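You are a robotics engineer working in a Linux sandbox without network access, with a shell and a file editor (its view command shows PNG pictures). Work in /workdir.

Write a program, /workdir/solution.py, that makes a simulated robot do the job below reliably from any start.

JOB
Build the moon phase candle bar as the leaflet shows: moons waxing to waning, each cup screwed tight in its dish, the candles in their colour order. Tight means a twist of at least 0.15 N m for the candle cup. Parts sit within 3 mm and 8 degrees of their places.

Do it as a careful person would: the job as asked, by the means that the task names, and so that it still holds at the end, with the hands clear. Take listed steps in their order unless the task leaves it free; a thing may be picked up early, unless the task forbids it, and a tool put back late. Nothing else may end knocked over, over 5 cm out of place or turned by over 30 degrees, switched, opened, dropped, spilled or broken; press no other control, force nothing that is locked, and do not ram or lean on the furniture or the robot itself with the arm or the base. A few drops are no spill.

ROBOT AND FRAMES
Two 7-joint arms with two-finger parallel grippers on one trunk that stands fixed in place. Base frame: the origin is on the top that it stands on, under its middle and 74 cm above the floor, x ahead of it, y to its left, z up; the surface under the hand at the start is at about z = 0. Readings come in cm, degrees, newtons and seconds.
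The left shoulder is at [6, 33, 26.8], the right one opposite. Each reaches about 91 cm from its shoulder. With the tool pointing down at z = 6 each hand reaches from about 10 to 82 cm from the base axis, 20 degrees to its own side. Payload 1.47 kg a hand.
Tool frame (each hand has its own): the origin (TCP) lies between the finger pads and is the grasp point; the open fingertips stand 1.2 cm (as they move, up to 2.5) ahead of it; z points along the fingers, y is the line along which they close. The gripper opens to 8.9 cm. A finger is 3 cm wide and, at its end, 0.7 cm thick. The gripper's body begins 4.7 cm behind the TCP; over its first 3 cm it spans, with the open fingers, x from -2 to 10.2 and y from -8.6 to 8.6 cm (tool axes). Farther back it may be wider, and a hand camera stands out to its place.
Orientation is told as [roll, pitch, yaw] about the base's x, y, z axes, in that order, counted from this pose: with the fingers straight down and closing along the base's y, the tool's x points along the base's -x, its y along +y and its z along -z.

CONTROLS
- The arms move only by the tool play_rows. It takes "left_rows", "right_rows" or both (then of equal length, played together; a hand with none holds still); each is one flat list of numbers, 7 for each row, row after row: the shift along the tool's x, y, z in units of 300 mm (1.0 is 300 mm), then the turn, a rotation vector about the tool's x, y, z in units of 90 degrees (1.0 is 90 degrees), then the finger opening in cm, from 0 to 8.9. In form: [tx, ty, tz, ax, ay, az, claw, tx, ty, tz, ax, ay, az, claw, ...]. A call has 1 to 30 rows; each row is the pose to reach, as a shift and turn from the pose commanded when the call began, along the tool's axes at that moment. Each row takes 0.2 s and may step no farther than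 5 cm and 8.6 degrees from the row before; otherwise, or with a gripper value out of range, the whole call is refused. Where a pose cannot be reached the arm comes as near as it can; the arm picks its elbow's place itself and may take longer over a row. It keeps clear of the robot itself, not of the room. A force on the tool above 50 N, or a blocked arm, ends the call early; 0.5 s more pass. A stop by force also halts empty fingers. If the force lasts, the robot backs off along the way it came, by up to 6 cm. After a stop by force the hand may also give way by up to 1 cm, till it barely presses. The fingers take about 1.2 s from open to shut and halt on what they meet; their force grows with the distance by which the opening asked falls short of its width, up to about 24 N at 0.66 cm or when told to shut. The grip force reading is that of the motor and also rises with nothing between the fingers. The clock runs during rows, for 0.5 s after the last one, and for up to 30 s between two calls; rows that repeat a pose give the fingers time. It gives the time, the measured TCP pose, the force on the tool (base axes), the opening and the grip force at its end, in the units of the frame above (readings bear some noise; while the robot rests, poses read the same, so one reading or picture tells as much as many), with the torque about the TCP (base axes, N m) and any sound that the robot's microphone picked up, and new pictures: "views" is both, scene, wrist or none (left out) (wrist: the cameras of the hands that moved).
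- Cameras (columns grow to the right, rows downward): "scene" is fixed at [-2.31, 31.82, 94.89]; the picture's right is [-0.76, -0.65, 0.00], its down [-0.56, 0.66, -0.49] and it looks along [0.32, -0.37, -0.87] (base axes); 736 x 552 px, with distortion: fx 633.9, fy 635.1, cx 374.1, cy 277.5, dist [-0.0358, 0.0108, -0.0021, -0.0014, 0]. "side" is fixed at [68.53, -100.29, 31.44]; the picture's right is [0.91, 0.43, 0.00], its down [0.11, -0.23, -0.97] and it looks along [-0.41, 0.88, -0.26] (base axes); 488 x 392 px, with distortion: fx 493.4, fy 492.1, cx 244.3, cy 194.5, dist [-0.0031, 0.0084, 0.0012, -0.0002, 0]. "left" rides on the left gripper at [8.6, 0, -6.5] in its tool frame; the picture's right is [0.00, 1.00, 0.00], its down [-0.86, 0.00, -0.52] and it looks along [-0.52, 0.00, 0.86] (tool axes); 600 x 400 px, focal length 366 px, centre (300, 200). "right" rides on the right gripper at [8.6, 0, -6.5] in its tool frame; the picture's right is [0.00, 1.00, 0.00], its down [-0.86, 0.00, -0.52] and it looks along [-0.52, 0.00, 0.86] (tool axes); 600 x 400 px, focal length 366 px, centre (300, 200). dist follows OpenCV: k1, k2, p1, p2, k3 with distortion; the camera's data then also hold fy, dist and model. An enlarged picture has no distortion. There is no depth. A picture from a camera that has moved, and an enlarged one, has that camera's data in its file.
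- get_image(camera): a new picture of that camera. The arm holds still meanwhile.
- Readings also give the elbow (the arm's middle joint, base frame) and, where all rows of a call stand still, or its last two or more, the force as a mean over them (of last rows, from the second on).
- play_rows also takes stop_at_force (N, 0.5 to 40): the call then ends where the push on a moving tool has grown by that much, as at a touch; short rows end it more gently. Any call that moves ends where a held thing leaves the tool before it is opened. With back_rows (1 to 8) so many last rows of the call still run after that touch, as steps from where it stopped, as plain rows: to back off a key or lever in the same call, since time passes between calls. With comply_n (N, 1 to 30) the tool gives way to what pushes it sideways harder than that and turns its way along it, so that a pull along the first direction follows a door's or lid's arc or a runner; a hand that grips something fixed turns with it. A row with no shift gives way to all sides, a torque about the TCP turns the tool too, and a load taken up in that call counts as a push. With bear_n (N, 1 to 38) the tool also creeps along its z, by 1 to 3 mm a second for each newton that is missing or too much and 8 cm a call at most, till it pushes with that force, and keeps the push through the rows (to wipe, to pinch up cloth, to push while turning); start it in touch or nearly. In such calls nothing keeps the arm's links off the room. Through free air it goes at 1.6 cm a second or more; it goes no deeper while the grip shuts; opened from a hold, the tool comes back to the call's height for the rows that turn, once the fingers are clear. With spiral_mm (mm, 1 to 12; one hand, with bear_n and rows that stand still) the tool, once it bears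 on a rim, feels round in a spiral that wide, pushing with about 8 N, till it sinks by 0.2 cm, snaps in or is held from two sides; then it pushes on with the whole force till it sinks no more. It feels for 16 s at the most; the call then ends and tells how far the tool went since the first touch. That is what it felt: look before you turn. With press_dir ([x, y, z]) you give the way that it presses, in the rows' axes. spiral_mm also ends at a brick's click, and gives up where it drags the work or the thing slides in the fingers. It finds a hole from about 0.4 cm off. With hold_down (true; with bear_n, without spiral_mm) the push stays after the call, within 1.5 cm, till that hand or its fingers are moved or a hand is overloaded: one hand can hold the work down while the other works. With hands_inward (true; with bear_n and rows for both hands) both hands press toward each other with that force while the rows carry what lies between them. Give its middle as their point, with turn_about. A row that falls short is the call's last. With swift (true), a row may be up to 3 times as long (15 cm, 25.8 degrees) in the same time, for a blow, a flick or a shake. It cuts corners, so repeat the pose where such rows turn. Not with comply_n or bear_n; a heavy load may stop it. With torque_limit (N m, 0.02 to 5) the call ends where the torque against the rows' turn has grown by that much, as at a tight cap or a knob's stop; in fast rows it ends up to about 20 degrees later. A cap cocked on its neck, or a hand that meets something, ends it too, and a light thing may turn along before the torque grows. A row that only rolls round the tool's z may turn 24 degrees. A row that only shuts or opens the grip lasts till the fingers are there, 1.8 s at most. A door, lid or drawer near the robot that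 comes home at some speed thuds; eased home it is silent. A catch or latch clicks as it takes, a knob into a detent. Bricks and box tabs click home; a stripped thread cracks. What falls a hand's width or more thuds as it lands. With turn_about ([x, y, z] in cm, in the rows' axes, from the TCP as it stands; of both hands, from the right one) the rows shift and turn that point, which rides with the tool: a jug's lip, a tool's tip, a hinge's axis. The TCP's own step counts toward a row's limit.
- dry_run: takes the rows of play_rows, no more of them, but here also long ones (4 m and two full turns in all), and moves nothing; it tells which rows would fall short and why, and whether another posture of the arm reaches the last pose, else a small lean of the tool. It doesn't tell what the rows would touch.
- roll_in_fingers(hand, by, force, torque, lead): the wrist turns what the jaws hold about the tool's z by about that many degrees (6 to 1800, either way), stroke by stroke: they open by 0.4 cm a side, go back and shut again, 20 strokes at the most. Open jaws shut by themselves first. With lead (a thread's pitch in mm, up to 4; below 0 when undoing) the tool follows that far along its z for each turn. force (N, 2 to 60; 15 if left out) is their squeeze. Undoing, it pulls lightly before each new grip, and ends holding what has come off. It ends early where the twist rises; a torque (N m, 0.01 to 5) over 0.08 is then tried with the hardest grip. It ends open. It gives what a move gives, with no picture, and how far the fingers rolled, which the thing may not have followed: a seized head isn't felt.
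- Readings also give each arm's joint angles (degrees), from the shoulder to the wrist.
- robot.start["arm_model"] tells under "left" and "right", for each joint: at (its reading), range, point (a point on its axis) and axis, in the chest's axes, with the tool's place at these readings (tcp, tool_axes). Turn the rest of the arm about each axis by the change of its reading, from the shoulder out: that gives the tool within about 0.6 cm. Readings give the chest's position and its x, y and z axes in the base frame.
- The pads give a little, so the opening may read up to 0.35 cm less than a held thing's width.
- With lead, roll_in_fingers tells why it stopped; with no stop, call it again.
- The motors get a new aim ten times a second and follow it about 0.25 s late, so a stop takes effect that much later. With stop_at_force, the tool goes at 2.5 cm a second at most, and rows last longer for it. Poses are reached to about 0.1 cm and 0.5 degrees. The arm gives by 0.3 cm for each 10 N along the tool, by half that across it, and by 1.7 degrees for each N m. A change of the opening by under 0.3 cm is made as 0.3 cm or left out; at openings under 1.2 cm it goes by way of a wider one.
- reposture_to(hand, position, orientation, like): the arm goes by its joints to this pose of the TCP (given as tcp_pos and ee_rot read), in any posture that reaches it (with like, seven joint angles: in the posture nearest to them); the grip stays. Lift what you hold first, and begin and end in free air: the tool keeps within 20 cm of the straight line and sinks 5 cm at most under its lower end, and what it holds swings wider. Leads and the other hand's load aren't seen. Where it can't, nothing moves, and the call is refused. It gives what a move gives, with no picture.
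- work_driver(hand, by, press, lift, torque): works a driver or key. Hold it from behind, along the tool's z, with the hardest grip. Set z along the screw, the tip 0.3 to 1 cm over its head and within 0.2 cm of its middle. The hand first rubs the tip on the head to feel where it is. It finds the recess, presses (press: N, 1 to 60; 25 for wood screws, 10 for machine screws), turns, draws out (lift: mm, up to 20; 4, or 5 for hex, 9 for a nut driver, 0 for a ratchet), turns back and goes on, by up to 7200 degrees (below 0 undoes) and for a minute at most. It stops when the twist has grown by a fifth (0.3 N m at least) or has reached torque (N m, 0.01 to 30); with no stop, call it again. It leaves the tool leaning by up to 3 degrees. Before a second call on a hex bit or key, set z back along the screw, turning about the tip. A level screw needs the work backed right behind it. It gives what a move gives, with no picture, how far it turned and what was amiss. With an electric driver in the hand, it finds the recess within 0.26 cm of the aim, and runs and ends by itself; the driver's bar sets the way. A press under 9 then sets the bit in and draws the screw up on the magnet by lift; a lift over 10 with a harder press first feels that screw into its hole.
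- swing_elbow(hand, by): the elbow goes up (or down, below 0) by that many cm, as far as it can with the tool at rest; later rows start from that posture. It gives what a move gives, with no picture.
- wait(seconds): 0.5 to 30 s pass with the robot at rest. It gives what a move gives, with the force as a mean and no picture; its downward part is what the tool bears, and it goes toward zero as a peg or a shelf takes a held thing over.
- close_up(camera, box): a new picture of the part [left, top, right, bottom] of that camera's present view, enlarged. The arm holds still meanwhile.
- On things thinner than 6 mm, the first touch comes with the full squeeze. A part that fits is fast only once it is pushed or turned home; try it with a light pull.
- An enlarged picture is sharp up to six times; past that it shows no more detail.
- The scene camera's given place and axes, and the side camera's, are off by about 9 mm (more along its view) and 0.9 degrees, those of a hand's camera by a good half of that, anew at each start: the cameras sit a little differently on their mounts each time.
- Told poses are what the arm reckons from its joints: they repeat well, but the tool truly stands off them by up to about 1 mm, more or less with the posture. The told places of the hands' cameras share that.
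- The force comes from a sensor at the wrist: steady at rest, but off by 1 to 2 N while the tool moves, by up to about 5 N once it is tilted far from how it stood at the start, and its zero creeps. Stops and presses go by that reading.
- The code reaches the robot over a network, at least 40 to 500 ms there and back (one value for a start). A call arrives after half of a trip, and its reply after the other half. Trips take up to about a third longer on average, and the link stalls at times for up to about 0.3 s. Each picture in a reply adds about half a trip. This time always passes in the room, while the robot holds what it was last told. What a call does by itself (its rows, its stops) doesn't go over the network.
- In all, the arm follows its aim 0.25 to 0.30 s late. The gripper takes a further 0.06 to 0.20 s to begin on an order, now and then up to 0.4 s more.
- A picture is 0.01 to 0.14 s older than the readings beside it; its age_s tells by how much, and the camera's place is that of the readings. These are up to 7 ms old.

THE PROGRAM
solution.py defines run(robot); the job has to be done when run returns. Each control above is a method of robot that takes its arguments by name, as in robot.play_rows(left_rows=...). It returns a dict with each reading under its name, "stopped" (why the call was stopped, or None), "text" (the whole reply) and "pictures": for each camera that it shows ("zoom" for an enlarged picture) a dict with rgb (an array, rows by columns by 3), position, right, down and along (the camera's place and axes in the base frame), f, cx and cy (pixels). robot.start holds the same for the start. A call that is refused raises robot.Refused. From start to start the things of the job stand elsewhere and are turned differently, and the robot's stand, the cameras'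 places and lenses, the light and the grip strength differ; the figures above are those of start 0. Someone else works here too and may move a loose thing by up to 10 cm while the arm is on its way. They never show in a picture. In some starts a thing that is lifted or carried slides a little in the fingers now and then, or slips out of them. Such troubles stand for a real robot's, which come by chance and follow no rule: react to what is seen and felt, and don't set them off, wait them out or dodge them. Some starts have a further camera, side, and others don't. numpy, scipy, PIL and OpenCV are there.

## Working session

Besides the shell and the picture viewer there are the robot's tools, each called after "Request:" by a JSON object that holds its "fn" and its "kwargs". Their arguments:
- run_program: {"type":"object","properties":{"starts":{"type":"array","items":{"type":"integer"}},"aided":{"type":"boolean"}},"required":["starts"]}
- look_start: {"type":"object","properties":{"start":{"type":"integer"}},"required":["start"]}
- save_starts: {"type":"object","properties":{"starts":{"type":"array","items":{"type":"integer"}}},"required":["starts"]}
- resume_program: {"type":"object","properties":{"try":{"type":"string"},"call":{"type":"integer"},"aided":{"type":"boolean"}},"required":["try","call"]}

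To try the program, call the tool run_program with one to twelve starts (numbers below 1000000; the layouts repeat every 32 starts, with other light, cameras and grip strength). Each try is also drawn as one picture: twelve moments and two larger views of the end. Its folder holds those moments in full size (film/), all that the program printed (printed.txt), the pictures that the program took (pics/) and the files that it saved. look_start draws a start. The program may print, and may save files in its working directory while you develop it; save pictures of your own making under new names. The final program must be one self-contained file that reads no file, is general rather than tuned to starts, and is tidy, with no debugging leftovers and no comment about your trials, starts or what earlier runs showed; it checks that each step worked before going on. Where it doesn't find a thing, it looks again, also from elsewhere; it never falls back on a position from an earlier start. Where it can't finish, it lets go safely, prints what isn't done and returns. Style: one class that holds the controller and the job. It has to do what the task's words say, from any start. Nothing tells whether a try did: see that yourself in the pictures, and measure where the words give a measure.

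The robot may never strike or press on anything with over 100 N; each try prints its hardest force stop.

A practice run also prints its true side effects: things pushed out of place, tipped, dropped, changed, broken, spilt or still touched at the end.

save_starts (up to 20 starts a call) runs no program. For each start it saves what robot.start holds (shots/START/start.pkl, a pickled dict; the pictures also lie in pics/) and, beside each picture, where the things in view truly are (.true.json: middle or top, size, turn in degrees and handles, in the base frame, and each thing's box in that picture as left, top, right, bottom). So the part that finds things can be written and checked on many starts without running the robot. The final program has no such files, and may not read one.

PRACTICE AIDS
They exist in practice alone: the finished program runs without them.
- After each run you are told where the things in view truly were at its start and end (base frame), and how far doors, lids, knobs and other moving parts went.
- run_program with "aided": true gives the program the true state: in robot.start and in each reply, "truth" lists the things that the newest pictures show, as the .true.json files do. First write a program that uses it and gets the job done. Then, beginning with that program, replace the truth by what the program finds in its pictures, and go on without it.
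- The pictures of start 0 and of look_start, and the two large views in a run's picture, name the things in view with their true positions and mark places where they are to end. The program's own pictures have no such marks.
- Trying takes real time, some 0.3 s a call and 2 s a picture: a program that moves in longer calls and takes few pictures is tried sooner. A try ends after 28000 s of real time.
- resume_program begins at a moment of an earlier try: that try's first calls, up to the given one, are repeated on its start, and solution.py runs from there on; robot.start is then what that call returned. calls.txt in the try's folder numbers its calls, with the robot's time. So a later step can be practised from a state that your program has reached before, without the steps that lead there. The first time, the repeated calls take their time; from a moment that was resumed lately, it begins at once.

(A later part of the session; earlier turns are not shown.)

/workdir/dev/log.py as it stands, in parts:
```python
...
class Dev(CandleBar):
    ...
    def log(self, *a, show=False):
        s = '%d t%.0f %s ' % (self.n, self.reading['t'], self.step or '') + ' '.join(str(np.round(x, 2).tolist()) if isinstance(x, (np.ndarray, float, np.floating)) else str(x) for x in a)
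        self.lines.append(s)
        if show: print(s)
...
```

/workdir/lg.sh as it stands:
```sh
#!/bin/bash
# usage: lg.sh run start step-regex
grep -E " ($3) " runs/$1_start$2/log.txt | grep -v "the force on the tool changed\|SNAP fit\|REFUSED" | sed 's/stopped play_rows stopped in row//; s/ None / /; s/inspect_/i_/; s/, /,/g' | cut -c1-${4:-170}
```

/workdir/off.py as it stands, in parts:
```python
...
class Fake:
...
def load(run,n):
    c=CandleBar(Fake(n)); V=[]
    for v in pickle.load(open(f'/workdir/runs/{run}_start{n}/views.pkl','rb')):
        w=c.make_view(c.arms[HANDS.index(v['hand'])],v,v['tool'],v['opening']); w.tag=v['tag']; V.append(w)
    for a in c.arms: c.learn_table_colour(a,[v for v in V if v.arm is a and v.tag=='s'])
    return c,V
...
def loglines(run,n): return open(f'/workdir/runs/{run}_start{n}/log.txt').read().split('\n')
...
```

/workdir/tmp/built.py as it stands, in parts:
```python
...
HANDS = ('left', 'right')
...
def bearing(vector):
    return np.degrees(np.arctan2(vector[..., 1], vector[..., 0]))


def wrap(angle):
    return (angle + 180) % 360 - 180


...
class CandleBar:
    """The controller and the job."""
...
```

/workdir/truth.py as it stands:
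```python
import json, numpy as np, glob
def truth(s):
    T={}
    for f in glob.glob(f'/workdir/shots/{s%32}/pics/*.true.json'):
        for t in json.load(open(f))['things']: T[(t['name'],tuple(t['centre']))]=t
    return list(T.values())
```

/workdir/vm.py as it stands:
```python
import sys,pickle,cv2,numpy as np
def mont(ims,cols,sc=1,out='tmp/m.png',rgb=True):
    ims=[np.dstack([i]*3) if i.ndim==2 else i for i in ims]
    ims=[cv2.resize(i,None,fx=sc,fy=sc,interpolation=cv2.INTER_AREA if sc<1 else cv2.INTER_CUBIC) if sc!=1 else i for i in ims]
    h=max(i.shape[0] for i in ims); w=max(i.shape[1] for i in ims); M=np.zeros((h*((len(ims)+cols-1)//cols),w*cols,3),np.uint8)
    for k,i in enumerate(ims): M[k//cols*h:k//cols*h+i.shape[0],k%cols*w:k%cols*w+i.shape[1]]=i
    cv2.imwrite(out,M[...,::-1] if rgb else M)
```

```bash
cd /workdir; grep -l "no room" runs/031_start*/log.txt; grep -h "roll_in\|fingers rolled" runs/031_start*/log.txt | cut -c1-220 | head -70
```

```text
runs/031_start21/log.txt
449 t803 cup3 ['fingers rolled: 1010.0', 'strokes: 7'] [21.02, -14.45, 6.53]
450 t826 cup3 stopped roll_in_fingers the twist at the wrist rose to the torque asked for [20.98, -14.38, 6.42] F [-0.2, 0.1, -0.2] w 3.48
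450 t826 cup3 ['fingers rolled: 85.0', 'strokes: 3'] [20.98, -14.38, 6.42]
217 t448 cup0 ['fingers rolled: 1000.0', 'strokes: 7'] [22.94, -11.68, 6.45]
218 t480 cup0 stopped roll_in_fingers the twist at the wrist rose to the torque asked for [22.97, -11.71, 6.49] F [0.4, 0.3, 0.2] w 3.48
218 t480 cup0 ['fingers rolled: 80.0', 'strokes: 4'] [22.97, -11.71, 6.49]
459 t947 cup3 ['fingers rolled: 1060.0', 'strokes: 7'] [23.93, -41.44, 6.53]
460 t970 cup3 stopped roll_in_fingers the twist at the wrist rose to the torque asked for [23.92, -41.51, 6.51] F [0.4, 0.4, -0.7] w 3.48
460 t970 cup3 ['fingers rolled: 62.0', 'strokes: 3'] [23.92, -41.51, 6.51]
180 t338 cup0 ['fingers rolled: 990.0', 'strokes: 7'] [20.55, -15.78, 6.47]
181 t361 cup0 stopped roll_in_fingers the twist at the wrist rose to the torque asked for [20.57, -15.83, 6.42] F [0.5, 0.1, 0.0] w 3.63
181 t361 cup0 ['fingers rolled: 84.0', 'strokes: 3'] [20.57, -15.83, 6.42]
232 t504 cup3 ['fingers rolled: 1060.0', 'strokes: 7'] [21.49, -45.83, 6.52]
233 t527 cup3 stopped roll_in_fingers the twist at the wrist rose to the torque asked for [21.47, -45.73, 6.49] F [0.1, -0.4, -0.1] w 3.7
233 t527 cup3 ['fingers rolled: 41.0', 'strokes: 2'] [21.47, -45.73, 6.49]
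180 t338 cup0 ['fingers rolled: 1000.0', 'strokes: 7'] [22.02, 5.12, 6.43]
181 t361 cup0 stopped roll_in_fingers the twist at the wrist rose to the torque asked for [21.95, 5.12, 6.36] F [-0.1, 0.4, -0.2] w 3.49
181 t361 cup0 ['fingers rolled: 85.0', 'strokes: 3'] [21.95, 5.12, 6.36]
233 t510 cup3 ['fingers rolled: 1060.0', 'strokes: 7'] [22.36, -24.76, 6.5]
234 t535 cup3 stopped roll_in_fingers the twist at the wrist rose to the torque asked for [22.44, -24.66, 6.47] F [-0.4, 0.5, 0.2] w 3.68
234 t535 cup3 ['fingers rolled: 55.0', 'strokes: 2'] [22.44, -24.66, 6.47]
191 t353 cup0 ['fingers rolled: 970.0', 'strokes: 6'] [24.46, 22.93, 6.53]
192 t378 cup0 stopped roll_in_fingers the twist at the wrist rose to the torque asked for [24.48, 22.99, 6.45] F [0.2, -0.2, -0.6] w 3.47
192 t378 cup0 ['fingers rolled: 119.0', 'strokes: 3'] [24.48, 22.99, 6.45]
337 t681 cup3 ['fingers rolled: 990.0', 'strokes: 7'] [25.42, -7.08, 6.41]
338 t706 cup3 stopped roll_in_fingers the twist at the wrist rose to the torque asked for [25.43, -7.07, 6.39] F [-0.2, 0.2, -0.1] w 3.56
338 t706 cup3 ['fingers rolled: 127.0', 'strokes: 3'] [25.43, -7.07, 6.39]
262 t478 cup0 ['fingers rolled: 980.0', 'strokes: 7'] [21.58, 28.59, 6.42]
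263 t503 cup0 stopped roll_in_fingers the twist at the wrist rose to the torque asked for [21.65, 28.55, 6.4] F [0.3, -0.6, 0.4] w 3.48
263 t503 cup0 ['fingers rolled: 123.0', 'strokes: 3'] [21.65, 28.55, 6.4]
324 t665 cup3 ['fingers rolled: 990.0', 'strokes: 7'] [21.14, -1.46, 6.29]
325 t690 cup3 stopped roll_in_fingers the twist at the wrist rose to the torque asked for [21.11, -1.46, 6.36] F [0.4, 0.1, -0.4] w 3.68
325 t690 cup3 ['fingers rolled: 124.0', 'strokes: 3'] [21.11, -1.46, 6.36]
178 t335 cup0 ['fingers rolled: 1070.0', 'strokes: 7'] [25.35, 26.75, 6.5]
179 t356 cup0 stopped roll_in_fingers the twist at the wrist rose to the torque asked for [25.39, 26.77, 6.49] F [0.0, -0.2, -0.8] w 3.48
179 t356 cup0 ['fingers rolled: 10.0', 'strokes: 2'] [25.39, 26.77, 6.49]
249 t446 cup0 ['fingers rolled: 1000.0', 'strokes: 7'] [20.03, -9.54, 6.42]
250 t470 cup0 stopped roll_in_fingers the twist at the wrist rose to the torque asked for [19.98, -9.54, 6.41] F [-0.4, 0.2, -0.1] w 3.48
250 t470 cup0 ['fingers rolled: 96.0', 'strokes: 3'] [19.98, -9.54, 6.41]
374 t751 cup3 ['fingers rolled: 560.0', 'strokes: 7'] [20.39, -39.65, 7.68]
375 t817 cup3 stopped roll_in_fingers the force on the tool passed its limit at 50 N (the readings are from  [19.82, -39.82, 7.52] F [1.0, -6.2, -0.1] w 2.35
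375 t817 cup3 ['fingers rolled: 420.0', 'strokes: 8'] [19.82, -39.82, 7.52]
376 t881 cup3 ['fingers rolled: 420.0', 'strokes: 7'] [19.93, -39.8, 7.67]
377 t924 cup3 ['fingers rolled: 300.0', 'strokes: 5'] [19.92, -39.8, 7.72]
398 t1036 cup3 ['fingers rolled: 890.0', 'strokes: 6'] [20.58, -40.16, 7.08]
399 t1098 cup3 ['fingers rolled: 810.0', 'strokes: 6'] [20.56, -40.08, 6.98]
423 t1216 cup3 ['fingers rolled: 580.0', 'strokes: 7'] [20.71, -40.5, 7.55]
424 t1277 cup3 ['fingers rolled: 580.0', 'strokes: 7'] [20.8, -40.46, 7.43]
425 t1342 cup3 ['fingers rolled: 460.0', 'strokes: 8'] [20.8, -40.17, 7.45]
170 t370 cup0 ['fingers rolled: 990.0', 'strokes: 7'] [25.19, 0.06, 6.42]
171 t394 cup0 stopped roll_in_fingers the twist at the wrist rose to the torque asked for [25.2, 0.02, 6.37] F [0.2, 0.2, -0.3] w 3.48
171 t394 cup0 ['fingers rolled: 99.0', 'strokes: 3'] [25.2, 0.02, 6.37]
245 t614 cup3 ['fingers rolled: 1050.0', 'strokes: 7'] [24.55, -29.83, 6.47]
246 t636 cup3 stopped roll_in_fingers the twist at the wrist rose to the torque asked for [24.5, -29.79, 6.42] F [0.3, -0.3, -0.6] w 3.48
246 t636 cup3 ['fingers rolled: 45.0', 'strokes: 2'] [24.5, -29.79, 6.42]
366 t698 cup0 ['fingers rolled: 990.0', 'strokes: 7'] [24.69, -0.18, 6.44]
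367 t722 cup0 stopped roll_in_fingers the twist at the wrist rose to the torque asked for [24.66, -0.11, 6.43] F [0.3, -0.2, 0.1] w 3.48
367 t722 cup0 ['fingers rolled: 122.0', 'strokes: 3'] [24.66, -0.11, 6.43]
421 t864 cup3 stopped roll_in_fingers the arm has no room for the strokes [23.96, -30.39, 6.6] F [0.4, 0.3, -0.5] w 2.4
421 t864 cup3 ['fingers rolled: 483.0', 'strokes: 9'] [23.96, -30.39, 6.6]
422 t889 cup3 stopped roll_in_fingers the arm has no room for the strokes [23.95, -30.39, 6.59] F [0.5, 0.5, -0.2] w 2.4
422 t889 cup3 ['fingers rolled: 2.0', 'strokes: 5'] [23.95, -30.39, 6.59]
423 t916 cup3 stopped roll_in_fingers the arm has no room for the strokes [23.95, -30.39, 6.58] F [0.3, 0.3, -0.2] w 2.4
423 t916 cup3 ['fingers rolled: 2.0', 'strokes: 5'] [23.95, -30.39, 6.58]
424 t942 cup3 stopped roll_in_fingers the arm has no room for the strokes [23.95, -30.39, 6.56] F [0.3, 0.5, -0.2] w 2.4
424 t942 cup3 ['fingers rolled: 2.0', 'strokes: 5'] [23.95, -30.39, 6.56]
425 t969 cup3 stopped roll_in_fingers the arm has no room for the strokes [23.95, -30.39, 6.55] F [0.2, 0.5, -0.2] w 2.4
425 t969 cup3 ['fingers rolled: 2.0', 'strokes: 5'] [23.95, -30.39, 6.55]
426 t996 cup3 stopped roll_in_fingers the arm has no room for the strokes [23.94, -30.39, 6.56] F [0.4, 0.2, -0.3] w 2.4
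426 t996 cup3 ['fingers rolled: 2.0', 'strokes: 5'] [23.94, -30.39, 6.56]
```

```bash
cd /workdir; ./lg.sh 031 21 "cup3" 200 | head -70; sed -n '415,432p' runs/031_start21/calls.txt | cut -c1-250; ls runs/031_start21 runs/031_start21/film | head -30
```

```text
370 t726 cup3 SNAP real 1833
375 t735 cup3 sight i_cup cup [49.34,-39.99,1.2] ax [0.25,0.97,0.0] d [0.04,0.08] score 0.92
377 t742 cup3 sight i_cup cup [49.34,-39.99,1.2] ax [0.26,0.97,0.0] d [-0.0,-0.0] score 0.89
377 t742 cup3 stage to [56.0,-58.0,1.55] ax [0.0,0.0,1.0]
377 t742 cup3 take right cup cost 4.54 tilt -35.0 q [-35,14,5,127,40,57,46]
381 t747 cup3 sight take cup [49.3,-39.98,1.2] ax [-0.27,-0.96,-0.0] d [-0.03,0.01] score 0.86
385 t756 cup3 held w 2.4
386 t756 cup3 vias 1
392 t767 cup3 lower -0.08 F [-2.5,0.2,-0.2]
394 t770 cup3 vias 1
398 t776 cup3 sight i_cup cup [56.09,-58.04,1.55] ax [0.0,0.0,1.0] d [0.09,-0.04] score 0.88
400 t777 cup3 sight i_cup cup [56.01,-58.05,1.55] ax [0.0,0.0,1.0] d [-0.08,-0.01] score 0.88
400 t777 cup3 take right cup cost 1.89 tilt 0.0 q [-27,25,0,105,0,51,3]
404 t780 cup3 sight take cup [55.93,-58.05,1.55] ax [0.0,0.0,1.0] d [-0.08,-0.01] score 0.75
408 t789 cup3 held w 2.32
409 t789 cup3 vias 2
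417 t801 cup3 bar d [-0.03,0.02] 0.34
419 t806 cup3 lower 0.07 F [0.3,-0.3,-1.9]
421 t864 cup3 stopped roll_in_fingers the arm has no room for the strokes [23.96,-30.39,6.6] F [0.4,0.3,-0.5] w 2.4
421 t864 cup3 ['fingers rolled: 483.0','strokes: 9'] [23.96,-30.39,6.6]
422 t889 cup3 stopped roll_in_fingers the arm has no room for the strokes [23.95,-30.39,6.59] F [0.5,0.5,-0.2] w 2.4
422 t889 cup3 ['fingers rolled: 2.0','strokes: 5'] [23.95,-30.39,6.59]
423 t916 cup3 stopped roll_in_fingers the arm has no room for the strokes [23.95,-30.39,6.58] F [0.3,0.3,-0.2] w 2.4
423 t916 cup3 ['fingers rolled: 2.0','strokes: 5'] [23.95,-30.39,6.58]
424 t942 cup3 stopped roll_in_fingers the arm has no room for the strokes [23.95,-30.39,6.56] F [0.3,0.5,-0.2] w 2.4
424 t942 cup3 ['fingers rolled: 2.0','strokes: 5'] [23.95,-30.39,6.56]
425 t969 cup3 stopped roll_in_fingers the arm has no room for the strokes [23.95,-30.39,6.55] F [0.2,0.5,-0.2] w 2.4
425 t969 cup3 ['fingers rolled: 2.0','strokes: 5'] [23.95,-30.39,6.55]
426 t996 cup3 stopped roll_in_fingers the arm has no room for the strokes [23.94,-30.39,6.56] F [0.4,0.2,-0.3] w 2.4
426 t996 cup3 ['fingers rolled: 2.0','strokes: 5'] [23.94,-30.39,6.56]
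431 t1007 cup3 SETBACK the cup neither tightens nor comes off
433 t1010 cup3 SNAP survey
461 t1040 cup3 bar d [0.17,0.03] 0.04
461 t1040 cup3 stock 12 6s cagr(40,-18)63 caye(42,-13)63 care(38,-22)59 cabl(44,-8)71 mogi(38,-41)74 moha(38,3)74 mocr(38,8)74 mocr(39,-34)71 mogi(38,19)70 moha(38,-47)69 cu(11,-23)73 cu(14,-3)71 di(1
486 t1070 cup3 bar d [0.02,0.01] 0.01
486 t1070 cup3 stock 24 9s cagr(40,-18)61 caye(42,-13)58 care(38,-22)57 cabl(44,-8)70 moha(38,3)75 mocr(38,8)75 mogi(38,-41)74 mogi(38,19)74 moha(38,-47)72 mocr(39,-34)71 cu(11,-23)74 cu(14,-3)70 di(1
486 t1070 cup3 SNAP real 2726
488 t1081 cup3 sight i_cup cup [10.79,-23.03,1.2] ax [0.91,0.41,0.0] d [0.11,-0.01] score 0.88
490 t1084 cup3 sight i_cup cup [10.63,-23.06,1.2] ax [0.93,0.38,0.0] d [-0.16,-0.03] score 0.86
490 t1084 cup3 stage to [14.0,-60.0,1.55] ax [0.0,0.0,1.0]
490 t1084 cup3 take right cup cost 4.77 tilt 55.0 q [-50,66,80,142,-34,94,-124]
491 t1092 cup3 vias 2
497 t1099 cup3 sight take cup [10.82,-22.97,1.2] ax [0.93,0.36,0.0] d [0.19,0.1] score 0.83
501 t1108 cup3 held w 2.4
502 t1108 cup3 vias 2
511 t1124 cup3 lower 0.13 F [1.2,0.6,-0.7]
515 t1129 cup3 sight i_cup cup [14.0,-60.22,1.55] ax [0.0,0.0,1.0] d [-0.0,-0.22] score 0.87
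517 t1130 cup3 sight i_cup cup [14.01,-60.24,1.55] ax [0.0,0.0,1.0] d [0.01,-0.02] score 0.87
517 t1130 cup3 take right cup cost 1.91 tilt 0.0 q [-74,-26,0,163,0,43,1]
521 t1133 cup3 sight take cup [14.02,-60.16,1.55] ax [0.0,0.0,1.0] d [0.01,0.07] score 0.83
525 t1142 cup3 held w 2.4
533 t1150 cup3 bar d [-0.08,0.03] 0.12
534 t1153 cup3 lower 2.91 F [0.1,0.3,-0.3]
538 t1156 cup3 bar d [0.04,-0.04] 0.07
539 t1158 cup3 lower 2.83 F [0.4,0.2,-1.2]
543 t1161 cup3 bar d [-0.03,0.01] 0.01
544 t1164 cup3 lower 2.81 F [0.0,-0.3,0.5]
545 t1166 cup3 SETBACK the cup does not go into its place
545 t1166 cup3 put back
553 t1179 cup3 lower -0.08 F [0.6,0.2,-0.9]
556 t1184 cup3 SNAP survey
583 t1212 cup3 bar d [0.06,0.02] -0.2
583 t1212 cup3 stock 12 5s cagr(40,-18)64 caye(42,-13)64 care(39,-22)59 cabl(44,-8)70 mogi(38,-41)74 mocr(38,8)74 moha(38,3)74 mogi(38,19)70 mocr(39,-34)69 moha(38,-47)69 cu(14,-3)70 cu(14,-60)61 di(1
608 t1245 cup3 bar d [0.01,0.0] 0.02
608 t1245 cup3 stock 24 9s cagr(40,-18)61 caye(42,-13)60 care(38,-22)55 cabl(44,-8)71 moha(38,3)76 moha(38,8)75 mogi(38,-41)74 mogi(38,19)73 moha(38,-47)71 mocr(39,-34)70 cu(14,-3)69 cu(14,-60)53 di(1
608 t1245 cup3 SNAP real 3142
415 801.0 s reposture_to
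416 801.1 s dry_run
417 801.1 s get_image
418 804.2 s play_rows
419 806.5 s play_rows
420 807.7 s play_rows
421 864.2 s roll_in_fingers
422 889.3 s roll_in_fingers
423 916.0 s roll_in_fingers
424 942.0 s roll_in_fingers
425 969.4 s roll_in_fingers
426 995.9 s roll_in_fingers
427 997.1 s play_rows
428 1001.5 s play_rows
429 1003.4 s play_rows
430 1005.3 s play_rows
431 1007.0 s play_rows
432 1008.0 s play_rows
runs/031_start21:
calls.txt
film
film.png
log.txt
pics
printed.txt
solution.py
views.pkl

runs/031_start21/film:
00_0s.png
01_37s.png
02_76s.png
03_121s.png
04_172s.png
05_245s.png
06_342s.png
07_495s.png
08_735s.png
09_916s.png
10_1081s.png
11_1245s.png
```

```bash
cd /workdir; cat > tmp/t1.py <<'E'
exec(open('/workdir/off.py').read())
for n in (21,20,12,16):
    D=pickle.load(open(f'/workdir/runs/031_start{n}/views.pkl','rb'))
    L=loglines('031',n)
    print(n)
    for k in sorted(D['states']):
        d=pickle.loads(zlib.decompress(D['states'][k])); r=d['reading']
        tag=[l for l in L if l.startswith('%d '%k) and 'SNAP' in l]
        if tag and ('cup' in tag[0] or 'candle0' in tag[0]):
            for h in HANDS:
                if r[h+'_tcp_pos'][2]<20: print(' ',tag[0],h,r[h+'_tcp_pos'],r[h+'_ee_rot'],r[h+'_joint angles'])
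c=CandleBar(Fake(0)); print(c.arms[1].limits, c.arms[0].limits)
E
python tmp/t1.py
```

```text
21
  146 t219 cup0 SNAP real 572 right [26.25, -29.62, 11.68] [0.2, -20.0, -165.7] [9.9, -26.6, 1.0, 160.0, -1.0, 66.5, -3.0]
  176 t284 cup0 SNAP survey left [13.48, 13.09, 16.05] [-1.3, -26.3, -25.6] [10.9, -66.8, 44.3, 162.4, -136.4, -53.6, -3.9]
  233 t394 cup0 SNAP survey left [13.33, 13.02, 16.03] [-1.5, -26.5, -25.2] [12.0, -66.5, 44.5, 162.3, -136.9, -53.2, -2.0]
  316 t566 cup0 SNAP survey left [61.61, 28.73, 11.16] [0.2, 55.0, 75.2] [-20.5, 45.2, 9.4, 82.0, 40.3, 85.7, -132.5]
  358 t625 cup0 SNAP fit left [64.66, 16.39, 11.03] [0.0, 0.0, 165.1] [14.5, 33.6, 1.7, 90.2, -1.1, 56.2, 1.6]
  370 t726 cup3 SNAP real 1833 left [24.69, -0.15, 13.39] [-0.1, 0.1, 77.6] [35.2, -10.0, 25.3, 143.6, 6.0, 45.5, -46.3]
  409 t789 cup3 SNAP fit right [55.91, -58.04, 10.95] [-0.1, -0.2, 150.1] [-25.5, 24.4, -1.3, 104.8, 0.9, 51.0, 2.6]
  433 t1010 cup3 SNAP survey right [23.94, -30.13, 14.97] [0.0, -0.1, -16.4] [52.8, -25.9, -32.0, 152.0, 162.8, -51.6, 50.7]
  526 t1142 cup3 SNAP fit right [14.04, -60.18, 10.97] [0.0, -0.2, 104.9] [-71.4, -26.2, -2.4, 163.2, -1.5, 43.2, 2.7]
  556 t1184 cup3 SNAP survey right [13.99, -60.15, 10.93] [0.1, -0.1, 105.1] [-71.0, -26.3, -2.8, 163.3, -2.0, 43.1, 2.8]
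20
  127 t228 cup0 SNAP real 590 right [26.8, -29.32, 12.05] [0.0, -20.1, -166.6] [10.0, -25.5, 1.0, 158.5, -0.5, 67.1, -2.3]
  162 t296 cup0 SNAP fit right [13.98, 9.97, 10.93] [-0.2, 0.0, -105.0] [76.1, 4.0, 3.3, 133.6, 0.0, 42.4, 4.4]
  174 t398 cup3 SNAP real 1088 right [25.1, -0.06, 13.38] [-0.2, 0.2, -152.9] [36.0, -10.0, 23.8, 143.7, 5.7, 45.4, 28.4]
  234 t533 cup3 SNAP fit right [23.95, -53.84, 10.92] [0.1, -0.1, 135.2] [-48.6, -28.3, -0.6, 164.8, -0.6, 43.6, -3.9]
  249 t640 candle0 SNAP real 1742 right [24.48, -29.75, 13.43] [0.1, -0.1, -43.0] [-47.2, -27.2, 42.6, 153.1, -156.1, -50.0, 19.2]
  262 t661 candle0 SNAP fit right [41.87, -17.57, 16.04] [0.1, 0.1, -105.0] [22.6, -10.0, 0.6, 139.7, 0.1, 50.2, -51.8]
12
  123 t214 cup0 SNAP real 548 right [25.41, -43.23, 11.58] [0.0, -19.9, 136.8] [-29.9, -23.7, -1.7, 158.0, 3.7, 65.2, 9.8]
  209 t373 cup0 SNAP fit left [58.08, 13.89, 10.9] [0.1, 0.1, 165.0] [19.5, 23.6, 0.6, 106.2, -0.2, 50.1, 5.2]
  221 t484 cup3 SNAP real 1246 left [22.93, -11.62, 13.47] [0.1, 0.6, 141.2] [48.0, 8.4, 21.8, 123.9, -4.4, 47.8, 33.8]
  254 t544 cup3 SNAP survey right [59.98, -66.51, 17.23] [-0.1, -21.9, 90.1] [-39.0, 52.1, 1.1, 48.6, 16.3, 93.1, 50.6]
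  316 t648 cup3 SNAP survey right [59.97, -66.48, 17.31] [0.0, -22.0, 90.1] [-39.4, 52.2, 2.1, 48.4, 15.6, 93.2, 51.0]
  378 t753 cup3 SNAP survey right [59.94, -66.55, 17.31] [-0.1, -22.2, 90.0] [-39.6, 52.3, 2.3, 48.2, 15.6, 93.4, 51.0]
  448 t864 cup3 SNAP fit right [60.01, -60.12, 11.02] [0.2, 0.1, 150.0] [-25.9, 32.5, -0.9, 92.1, 0.3, 55.4, 3.2]
  463 t973 candle0 SNAP real 2427 right [23.87, -41.44, 13.56] [0.2, 0.5, -160.3] [-104.2, -39.7, 55.1, 154.0, -141.2, -57.8, 80.9]
  476 t994 candle0 SNAP fit right [40.09, -30.06, 16.0] [-0.1, 0.0, -105.1] [5.5, -19.6, -0.6, 148.4, -0.2, 51.2, -69.9]
16
  128 t184 cup0 SNAP real 528 left [21.08, -1.53, 11.56] [0.2, 0.0, 119.0] [63.3, -7.4, 3.0, 145.5, 0.8, 41.9, 4.7]
  171 t260 cup0 SNAP survey left [22.57, 62.71, 11.21] [-0.1, 54.8, 149.9] [-82.8, 8.0, -6.5, 138.5, 48.2, 75.5, -150.6]
  251 t396 cup0 SNAP fit left [32.1, 49.92, 10.88] [-0.2, 0.0, -149.9] [-33.1, -19.7, 0.2, 158.4, -0.2, 41.3, -2.7]
  266 t505 cup3 SNAP real 1439 left [21.64, 28.57, 13.44] [0.1, -0.2, -165.4] [85.2, -41.5, -45.6, 159.4, 146.0, -57.3, -97.7]
  317 t592 cup3 SNAP fit right [34.0, -27.9, 10.97] [-0.1, -0.2, -165.0] [9.9, -25.9, 0.4, 162.9, 0.3, 43.2, -5.0]
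  328 t694 candle0 SNAP real 1977 right [21.08, -1.45, 13.36] [0.0, -0.1, 165.1] [36.3, -16.9, 28.2, 149.1, 11.1, 46.4, 70.7]
  340 t717 candle0 SNAP fit left [38.12, 13.46, 16.38] [0.0, -20.2, 89.9] [35.0, -3.4, 4.9, 131.2, -16.6, 66.3, -41.7]
[[-175.  175.]
 [-116.  118.]
 [-175.  175.]
 [  -3.  181.]
 [-175.  175.]
 [ -95.  178.]
 [-175.  175.]] [[-175.  175.]
 [-116.  118.]
 [-175.  175.]
 [  -3.  181.]
 [-175.  175.]
 [ -95.  178.]
 [-175.  175.]]
```

View /workdir/runs/031_start21/film/09_916s.png

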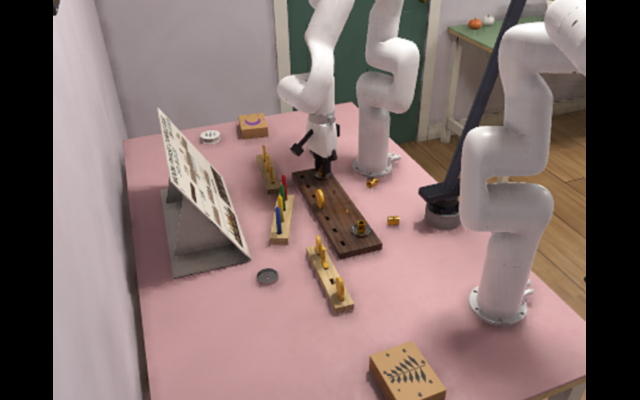

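```bash
cd /workdir; cat > tmp/t1.py <<'E'
exec(open('/workdir/off.py').read())
for n in (11,12,13,14,15,16,18,19,20,21):
    D=pickle.load(open(f'/workdir/runs/031_start{n}/views.pkl','rb'))
    L=loglines('031',n)
    for v in D['views']:
        if v['step'] and 'cup' in v['step'] and v['tag'] in('fit','confirm'):
            sh=np.array([6,33 if v['hand']=='left' else -33])
            d=v['tool'][:2,3]-sh
            rolled=[l.split("'")[1][16:]+'/'+l.split("'")[3][9:] for l in L if 'fingers rolled' in l and 0<int(l.split()[0])-v['n']<9] if v['tag']=='fit' else ''
            print(n,v['step'],v['tag'],v['n'],v['hand'],'r %.1f'%np.linalg.norm(d),'cam rel. outward %.0f'%wrap(bearing(v['tool'][:3,0])-bearing(d)),rolled)
E
python tmp/t1.py
```

```text
11 cup3 fit 445 right r 23.4 cam rel. outward 104 ['1010.0/7', '85.0/3']
11 cup3 confirm 453 right r 23.8 cam rel. outward 70 
12 cup0 fit 213 left r 47.8 cam rel. outward -64 ['1000.0/7', '80.0/4']
12 cup0 confirm 221 left r 47.7 cam rel. outward 30 
12 cup3 fit 455 right r 19.7 cam rel. outward 102 ['1060.0/7', '62.0/3']
12 cup3 confirm 463 right r 19.8 cam rel. outward 45 
13 cup0 fit 175 left r 51.1 cam rel. outward -105 ['990.0/7', '84.0/3']
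13 cup0 confirm 184 left r 50.9 cam rel. outward -115 
13 cup3 fit 228 right r 20.1 cam rel. outward 101 ['1060.0/7', '41.0/2']
13 cup3 confirm 236 right r 20.0 cam rel. outward 126 
14 cup0 fit 175 left r 32.1 cam rel. outward -59 ['1000.0/7', '85.0/3']
14 cup0 confirm 184 left r 32.2 cam rel. outward -74 
14 cup3 fit 229 right r 18.3 cam rel. outward 94 ['1060.0/7', '55.0/2']
14 cup3 confirm 237 right r 18.4 cam rel. outward 104 
15 cup0 fit 187 left r 20.8 cam rel. outward -134 ['970.0/6', '119.0/3']
15 cup0 confirm 195 left r 21.0 cam rel. outward -99 
15 cup3 fit 333 right r 32.4 cam rel. outward -66 ['990.0/7', '127.0/3']
15 cup3 confirm 341 right r 32.4 cam rel. outward -49 
16 cup0 fit 258 left r 16.2 cam rel. outward 15 ['980.0/7', '123.0/3']
16 cup0 confirm 266 left r 16.3 cam rel. outward 30 
16 cup3 fit 320 right r 35.0 cam rel. outward -65 ['990.0/7', '124.0/3']
16 cup3 confirm 328 right r 35.0 cam rel. outward -79 
18 cup0 fit 174 left r 19.9 cam rel. outward 108 ['1070.0/7', '10.0/2']
18 cup0 confirm 182 left r 20.3 cam rel. outward 96 
19 cup0 fit 245 left r 44.8 cam rel. outward -62 ['1000.0/7', '96.0/3']
19 cup0 confirm 253 left r 44.6 cam rel. outward -34 
19 cup3 fit 368 right r 15.9 cam rel. outward 25 ['560.0/7', '420.0/8', '420.0/7']
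19 cup3 fit 392 right r 15.8 cam rel. outward -140 ['890.0/6', '810.0/6']
19 cup3 fit 417 right r 16.2 cam rel. outward 26 ['580.0/7', '580.0/7', '460.0/8']
20 cup0 fit 165 right r 38.3 cam rel. outward -61 ['990.0/7', '99.0/3']
20 cup0 confirm 174 right r 38.1 cam rel. outward -33 
20 cup3 fit 241 right r 18.8 cam rel. outward 95 ['1050.0/7', '45.0/2']
20 cup3 confirm 249 right r 18.8 cam rel. outward 127 
21 cup0 fit 362 left r 38.0 cam rel. outward -60 ['990.0/7', '122.0/3']
21 cup0 confirm 370 left r 38.1 cam rel. outward -42 
21 cup3 fit 417 right r 18.1 cam rel. outward 155 ['483.0/9', '2.0/5', '2.0/5', '2.0/5', '2.0/5']
21 cup3 fit 533 right r 18.2 cam rel. outward 155 []
21 cup3 fit 538 right r 18.3 cam rel. outward 155 []
21 cup3 fit 543 right r 18.3 cam rel. outward 156 []
```

```bash
cd /workdir; ./lg.sh 031 19 "dish3" 200 | head -50; cat slips.py; python slips.py 025 031 2>&1 | tail -40
```

```text
108 t159 dish3 SNAP real 422
108 t159 dish3 take right dish cost 1.5 tilt -20.0 q [-60,-14,0,154,6,59,11]
109 t162 dish3 vias 1
117 t172 dish3 sight take dish [19.43,-51.38,0.0] ax [0.0,0.0,1.0] d [0.06,0.15] score 0.93
121 t181 dish3 held w 5.17
123 t183 dish3 stopped reposture_to stopped (right hand): the held thing left the tool; the commanded pose [20.51,-39.55,12.06] F [-0.6,0.6,0.0] w 4.4
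123 t183 dish3 SETBACK the arm was stopped on its way
123 t183 dish3 put back
125 t186 dish3 SNAP survey
151 t215 dish3 bar d [-0.01,0.01] -0.09
151 t215 dish3 stock 12 5s cagr(35,-21)65 caye(34,-16)68 care(35,-26)62 cabl(34,-11)66 mocr(34,-43)78 mogi(34,15)77 mogi(34,-50)77 mocr(35,4)75 moha(35,-56)74 moha(36,-1)73 cu(11,-24)79 cu(41,-22)79 c
176 t246 dish3 bar d [-0.0,0.02] 0.04
176 t246 dish3 stock 24 7s cagr(35,-21)66 caye(34,-16)65 care(35,-26)62 cabl(34,-11)64 mogi(34,-50)83 moha(36,-1)78 moha(35,-56)77 mocr(34,-43)76 mogi(34,15)75 moha(35,4)75 cu(11,-24)79 cu(23,-66)78 c
176 t246 dish3 SNAP real 645
176 t246 dish3 take right dish cost 2.28 tilt -38.0 q [-104,-8,0,154,0,72,0]
183 t262 dish3 sight take dish [3.02,-45.22,0.0] ax [0.0,0.0,1.0] d [0.06,0.17] score 0.84
187 t272 dish3 held w 5.19
191 t274 dish3 bar d [-0.0,-0.0] 0.33
193 t279 dish3 lower 1.21 F [-0.9,1.0,0.1]
194 t281 dish3 press {} 1.18 off [-0.02,-0.04]
195 t293 dish3  5 (right hand): it sank and bears again,or is held fro [20.5,-39.75,5.95] F [-1.2,1.4,0.2] w 4.99
195 t293 dish3 spiral text ['the right tool went since the first touch: [-0.23,0.18,-0.35]','stopped in row 5 (right hand): it sank and bears again,or is held from two sides; the commanded pose is now
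195 t293 dish3 press {'spiral_mm': 3} 0.82 off [-0.27,0.12]
198 t296 dish3 bar d [-0.11,-0.02] 0.0
198 t296 dish3 shows ('dish',3) [0.13]
200 t299 dish3 bar d [0.05,0.03] -0.09
200 t299 dish3 shows ('dish',3) [0.46]
import glob,re,sys,collections
T=collections.defaultdict(lambda:[0,[]])
for f in sorted(sum([glob.glob(f'runs/{r}_start*/log.txt') for r in sys.argv[1:]],[])):
    key=None
    for l in open(f):
        m=re.search(r' take (left|right) (\w+) \w+ cost \S+ tilt (\S+)',l)
        if m: key=[m[2],abs(round(float(m[3])))]; t0=None
        m=re.search(r'sight (take )?cup None \[[^,]*, [^,]*, ([\d.]+)\]',l)
        if m and key and len(key)==2 and key[0]=='cup': key.append('L' if m[2]=='1.2' else 'S')
        if key and (' held w' in l or 'left the tool' in l) and t0 is None: T[tuple(key)][0]+=1; t0=1
        if key and 'left the tool' in l: T[tuple(key)][1].append(f[5:-8].replace('_start','/')+('L' if 'play_rows' in l else 'C'))
for k in sorted(T): print(k,T[k])
('candle', 0) [16, []]
('candle', 20) [1, []]
('cup', 0, 'L') [9, ['025/1L']]
('cup', 0, 'S') [43, ['025/7L']]
('cup', 25, 'L') [16, ['025/7L']]
('cup', 35, 'L') [21, []]
('cup', 35, 'S') [2, ['031/19L']]
('cup', 45, 'L') [3, []]
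('cup', 55, 'L') [9, []]
('cup', 55, 'S') [2, []]
('dish', 0) [32, ['025/2L', '025/5L']]
('dish', 20) [34, ['025/10L', '025/11C', '031/19C']]
('dish', 38) [7, []]
('moon', 0) [93, []]
('moon', 20) [15, []]
```

```bash
cd /workdir; cat > tmp/t2.py <<'E'
import glob,re,collections,numpy as np
T=collections.defaultdict(list)
for f in sorted(glob.glob('runs/031_start*/log.txt')+glob.glob('runs/025_start*/log.txt')+glob.glob('runs/030_start*/log.txt')):
    for l in open(f):
        m=re.search(r" (\w+) shows \('(\w+)', (\d)\) \[(.*)\]",l)
        if m:
            s=[float(x) for x in m[4].split(',')]
            T[(m[2],'review' if m[1]=='review' else 'confirm')].append(max(s))
for k in T: print(k,len(T[k]),sorted(T[k])[:14])
E
python tmp/t2.py
```

```text
('moon', 'confirm') 11 [0.82, 0.85, 0.86, 0.86, 0.87, 0.87, 0.87, 0.88, 0.88, 0.89, 0.9]
('dish', 'confirm') 23 [0.13, 0.46, 0.7, 0.74, 0.79, 0.81, 0.81, 0.81, 0.82, 0.82, 0.82, 0.83, 0.83, 0.84]
('cup', 'confirm') 17 [0.65, 0.66, 0.69, 0.73, 0.74, 0.75, 0.76, 0.76, 0.77, 0.78, 0.78, 0.8, 0.81, 0.81]
('candle', 'confirm') 14 [0.66, 0.68, 0.75, 0.76, 0.76, 0.77, 0.77, 0.86, 0.86, 0.88, 0.89, 0.91, 0.91, 0.92]
('candle', 'review') 14 [0.84, 0.86, 0.88, 0.88, 0.88, 0.88, 0.91, 0.92, 0.92, 0.95, 0.95, 0.95, 0.96, 0.96]
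('moon', 'review') 8 [0.92, 0.92, 0.93, 0.93, 0.93, 0.95, 0.95, 0.95]
```

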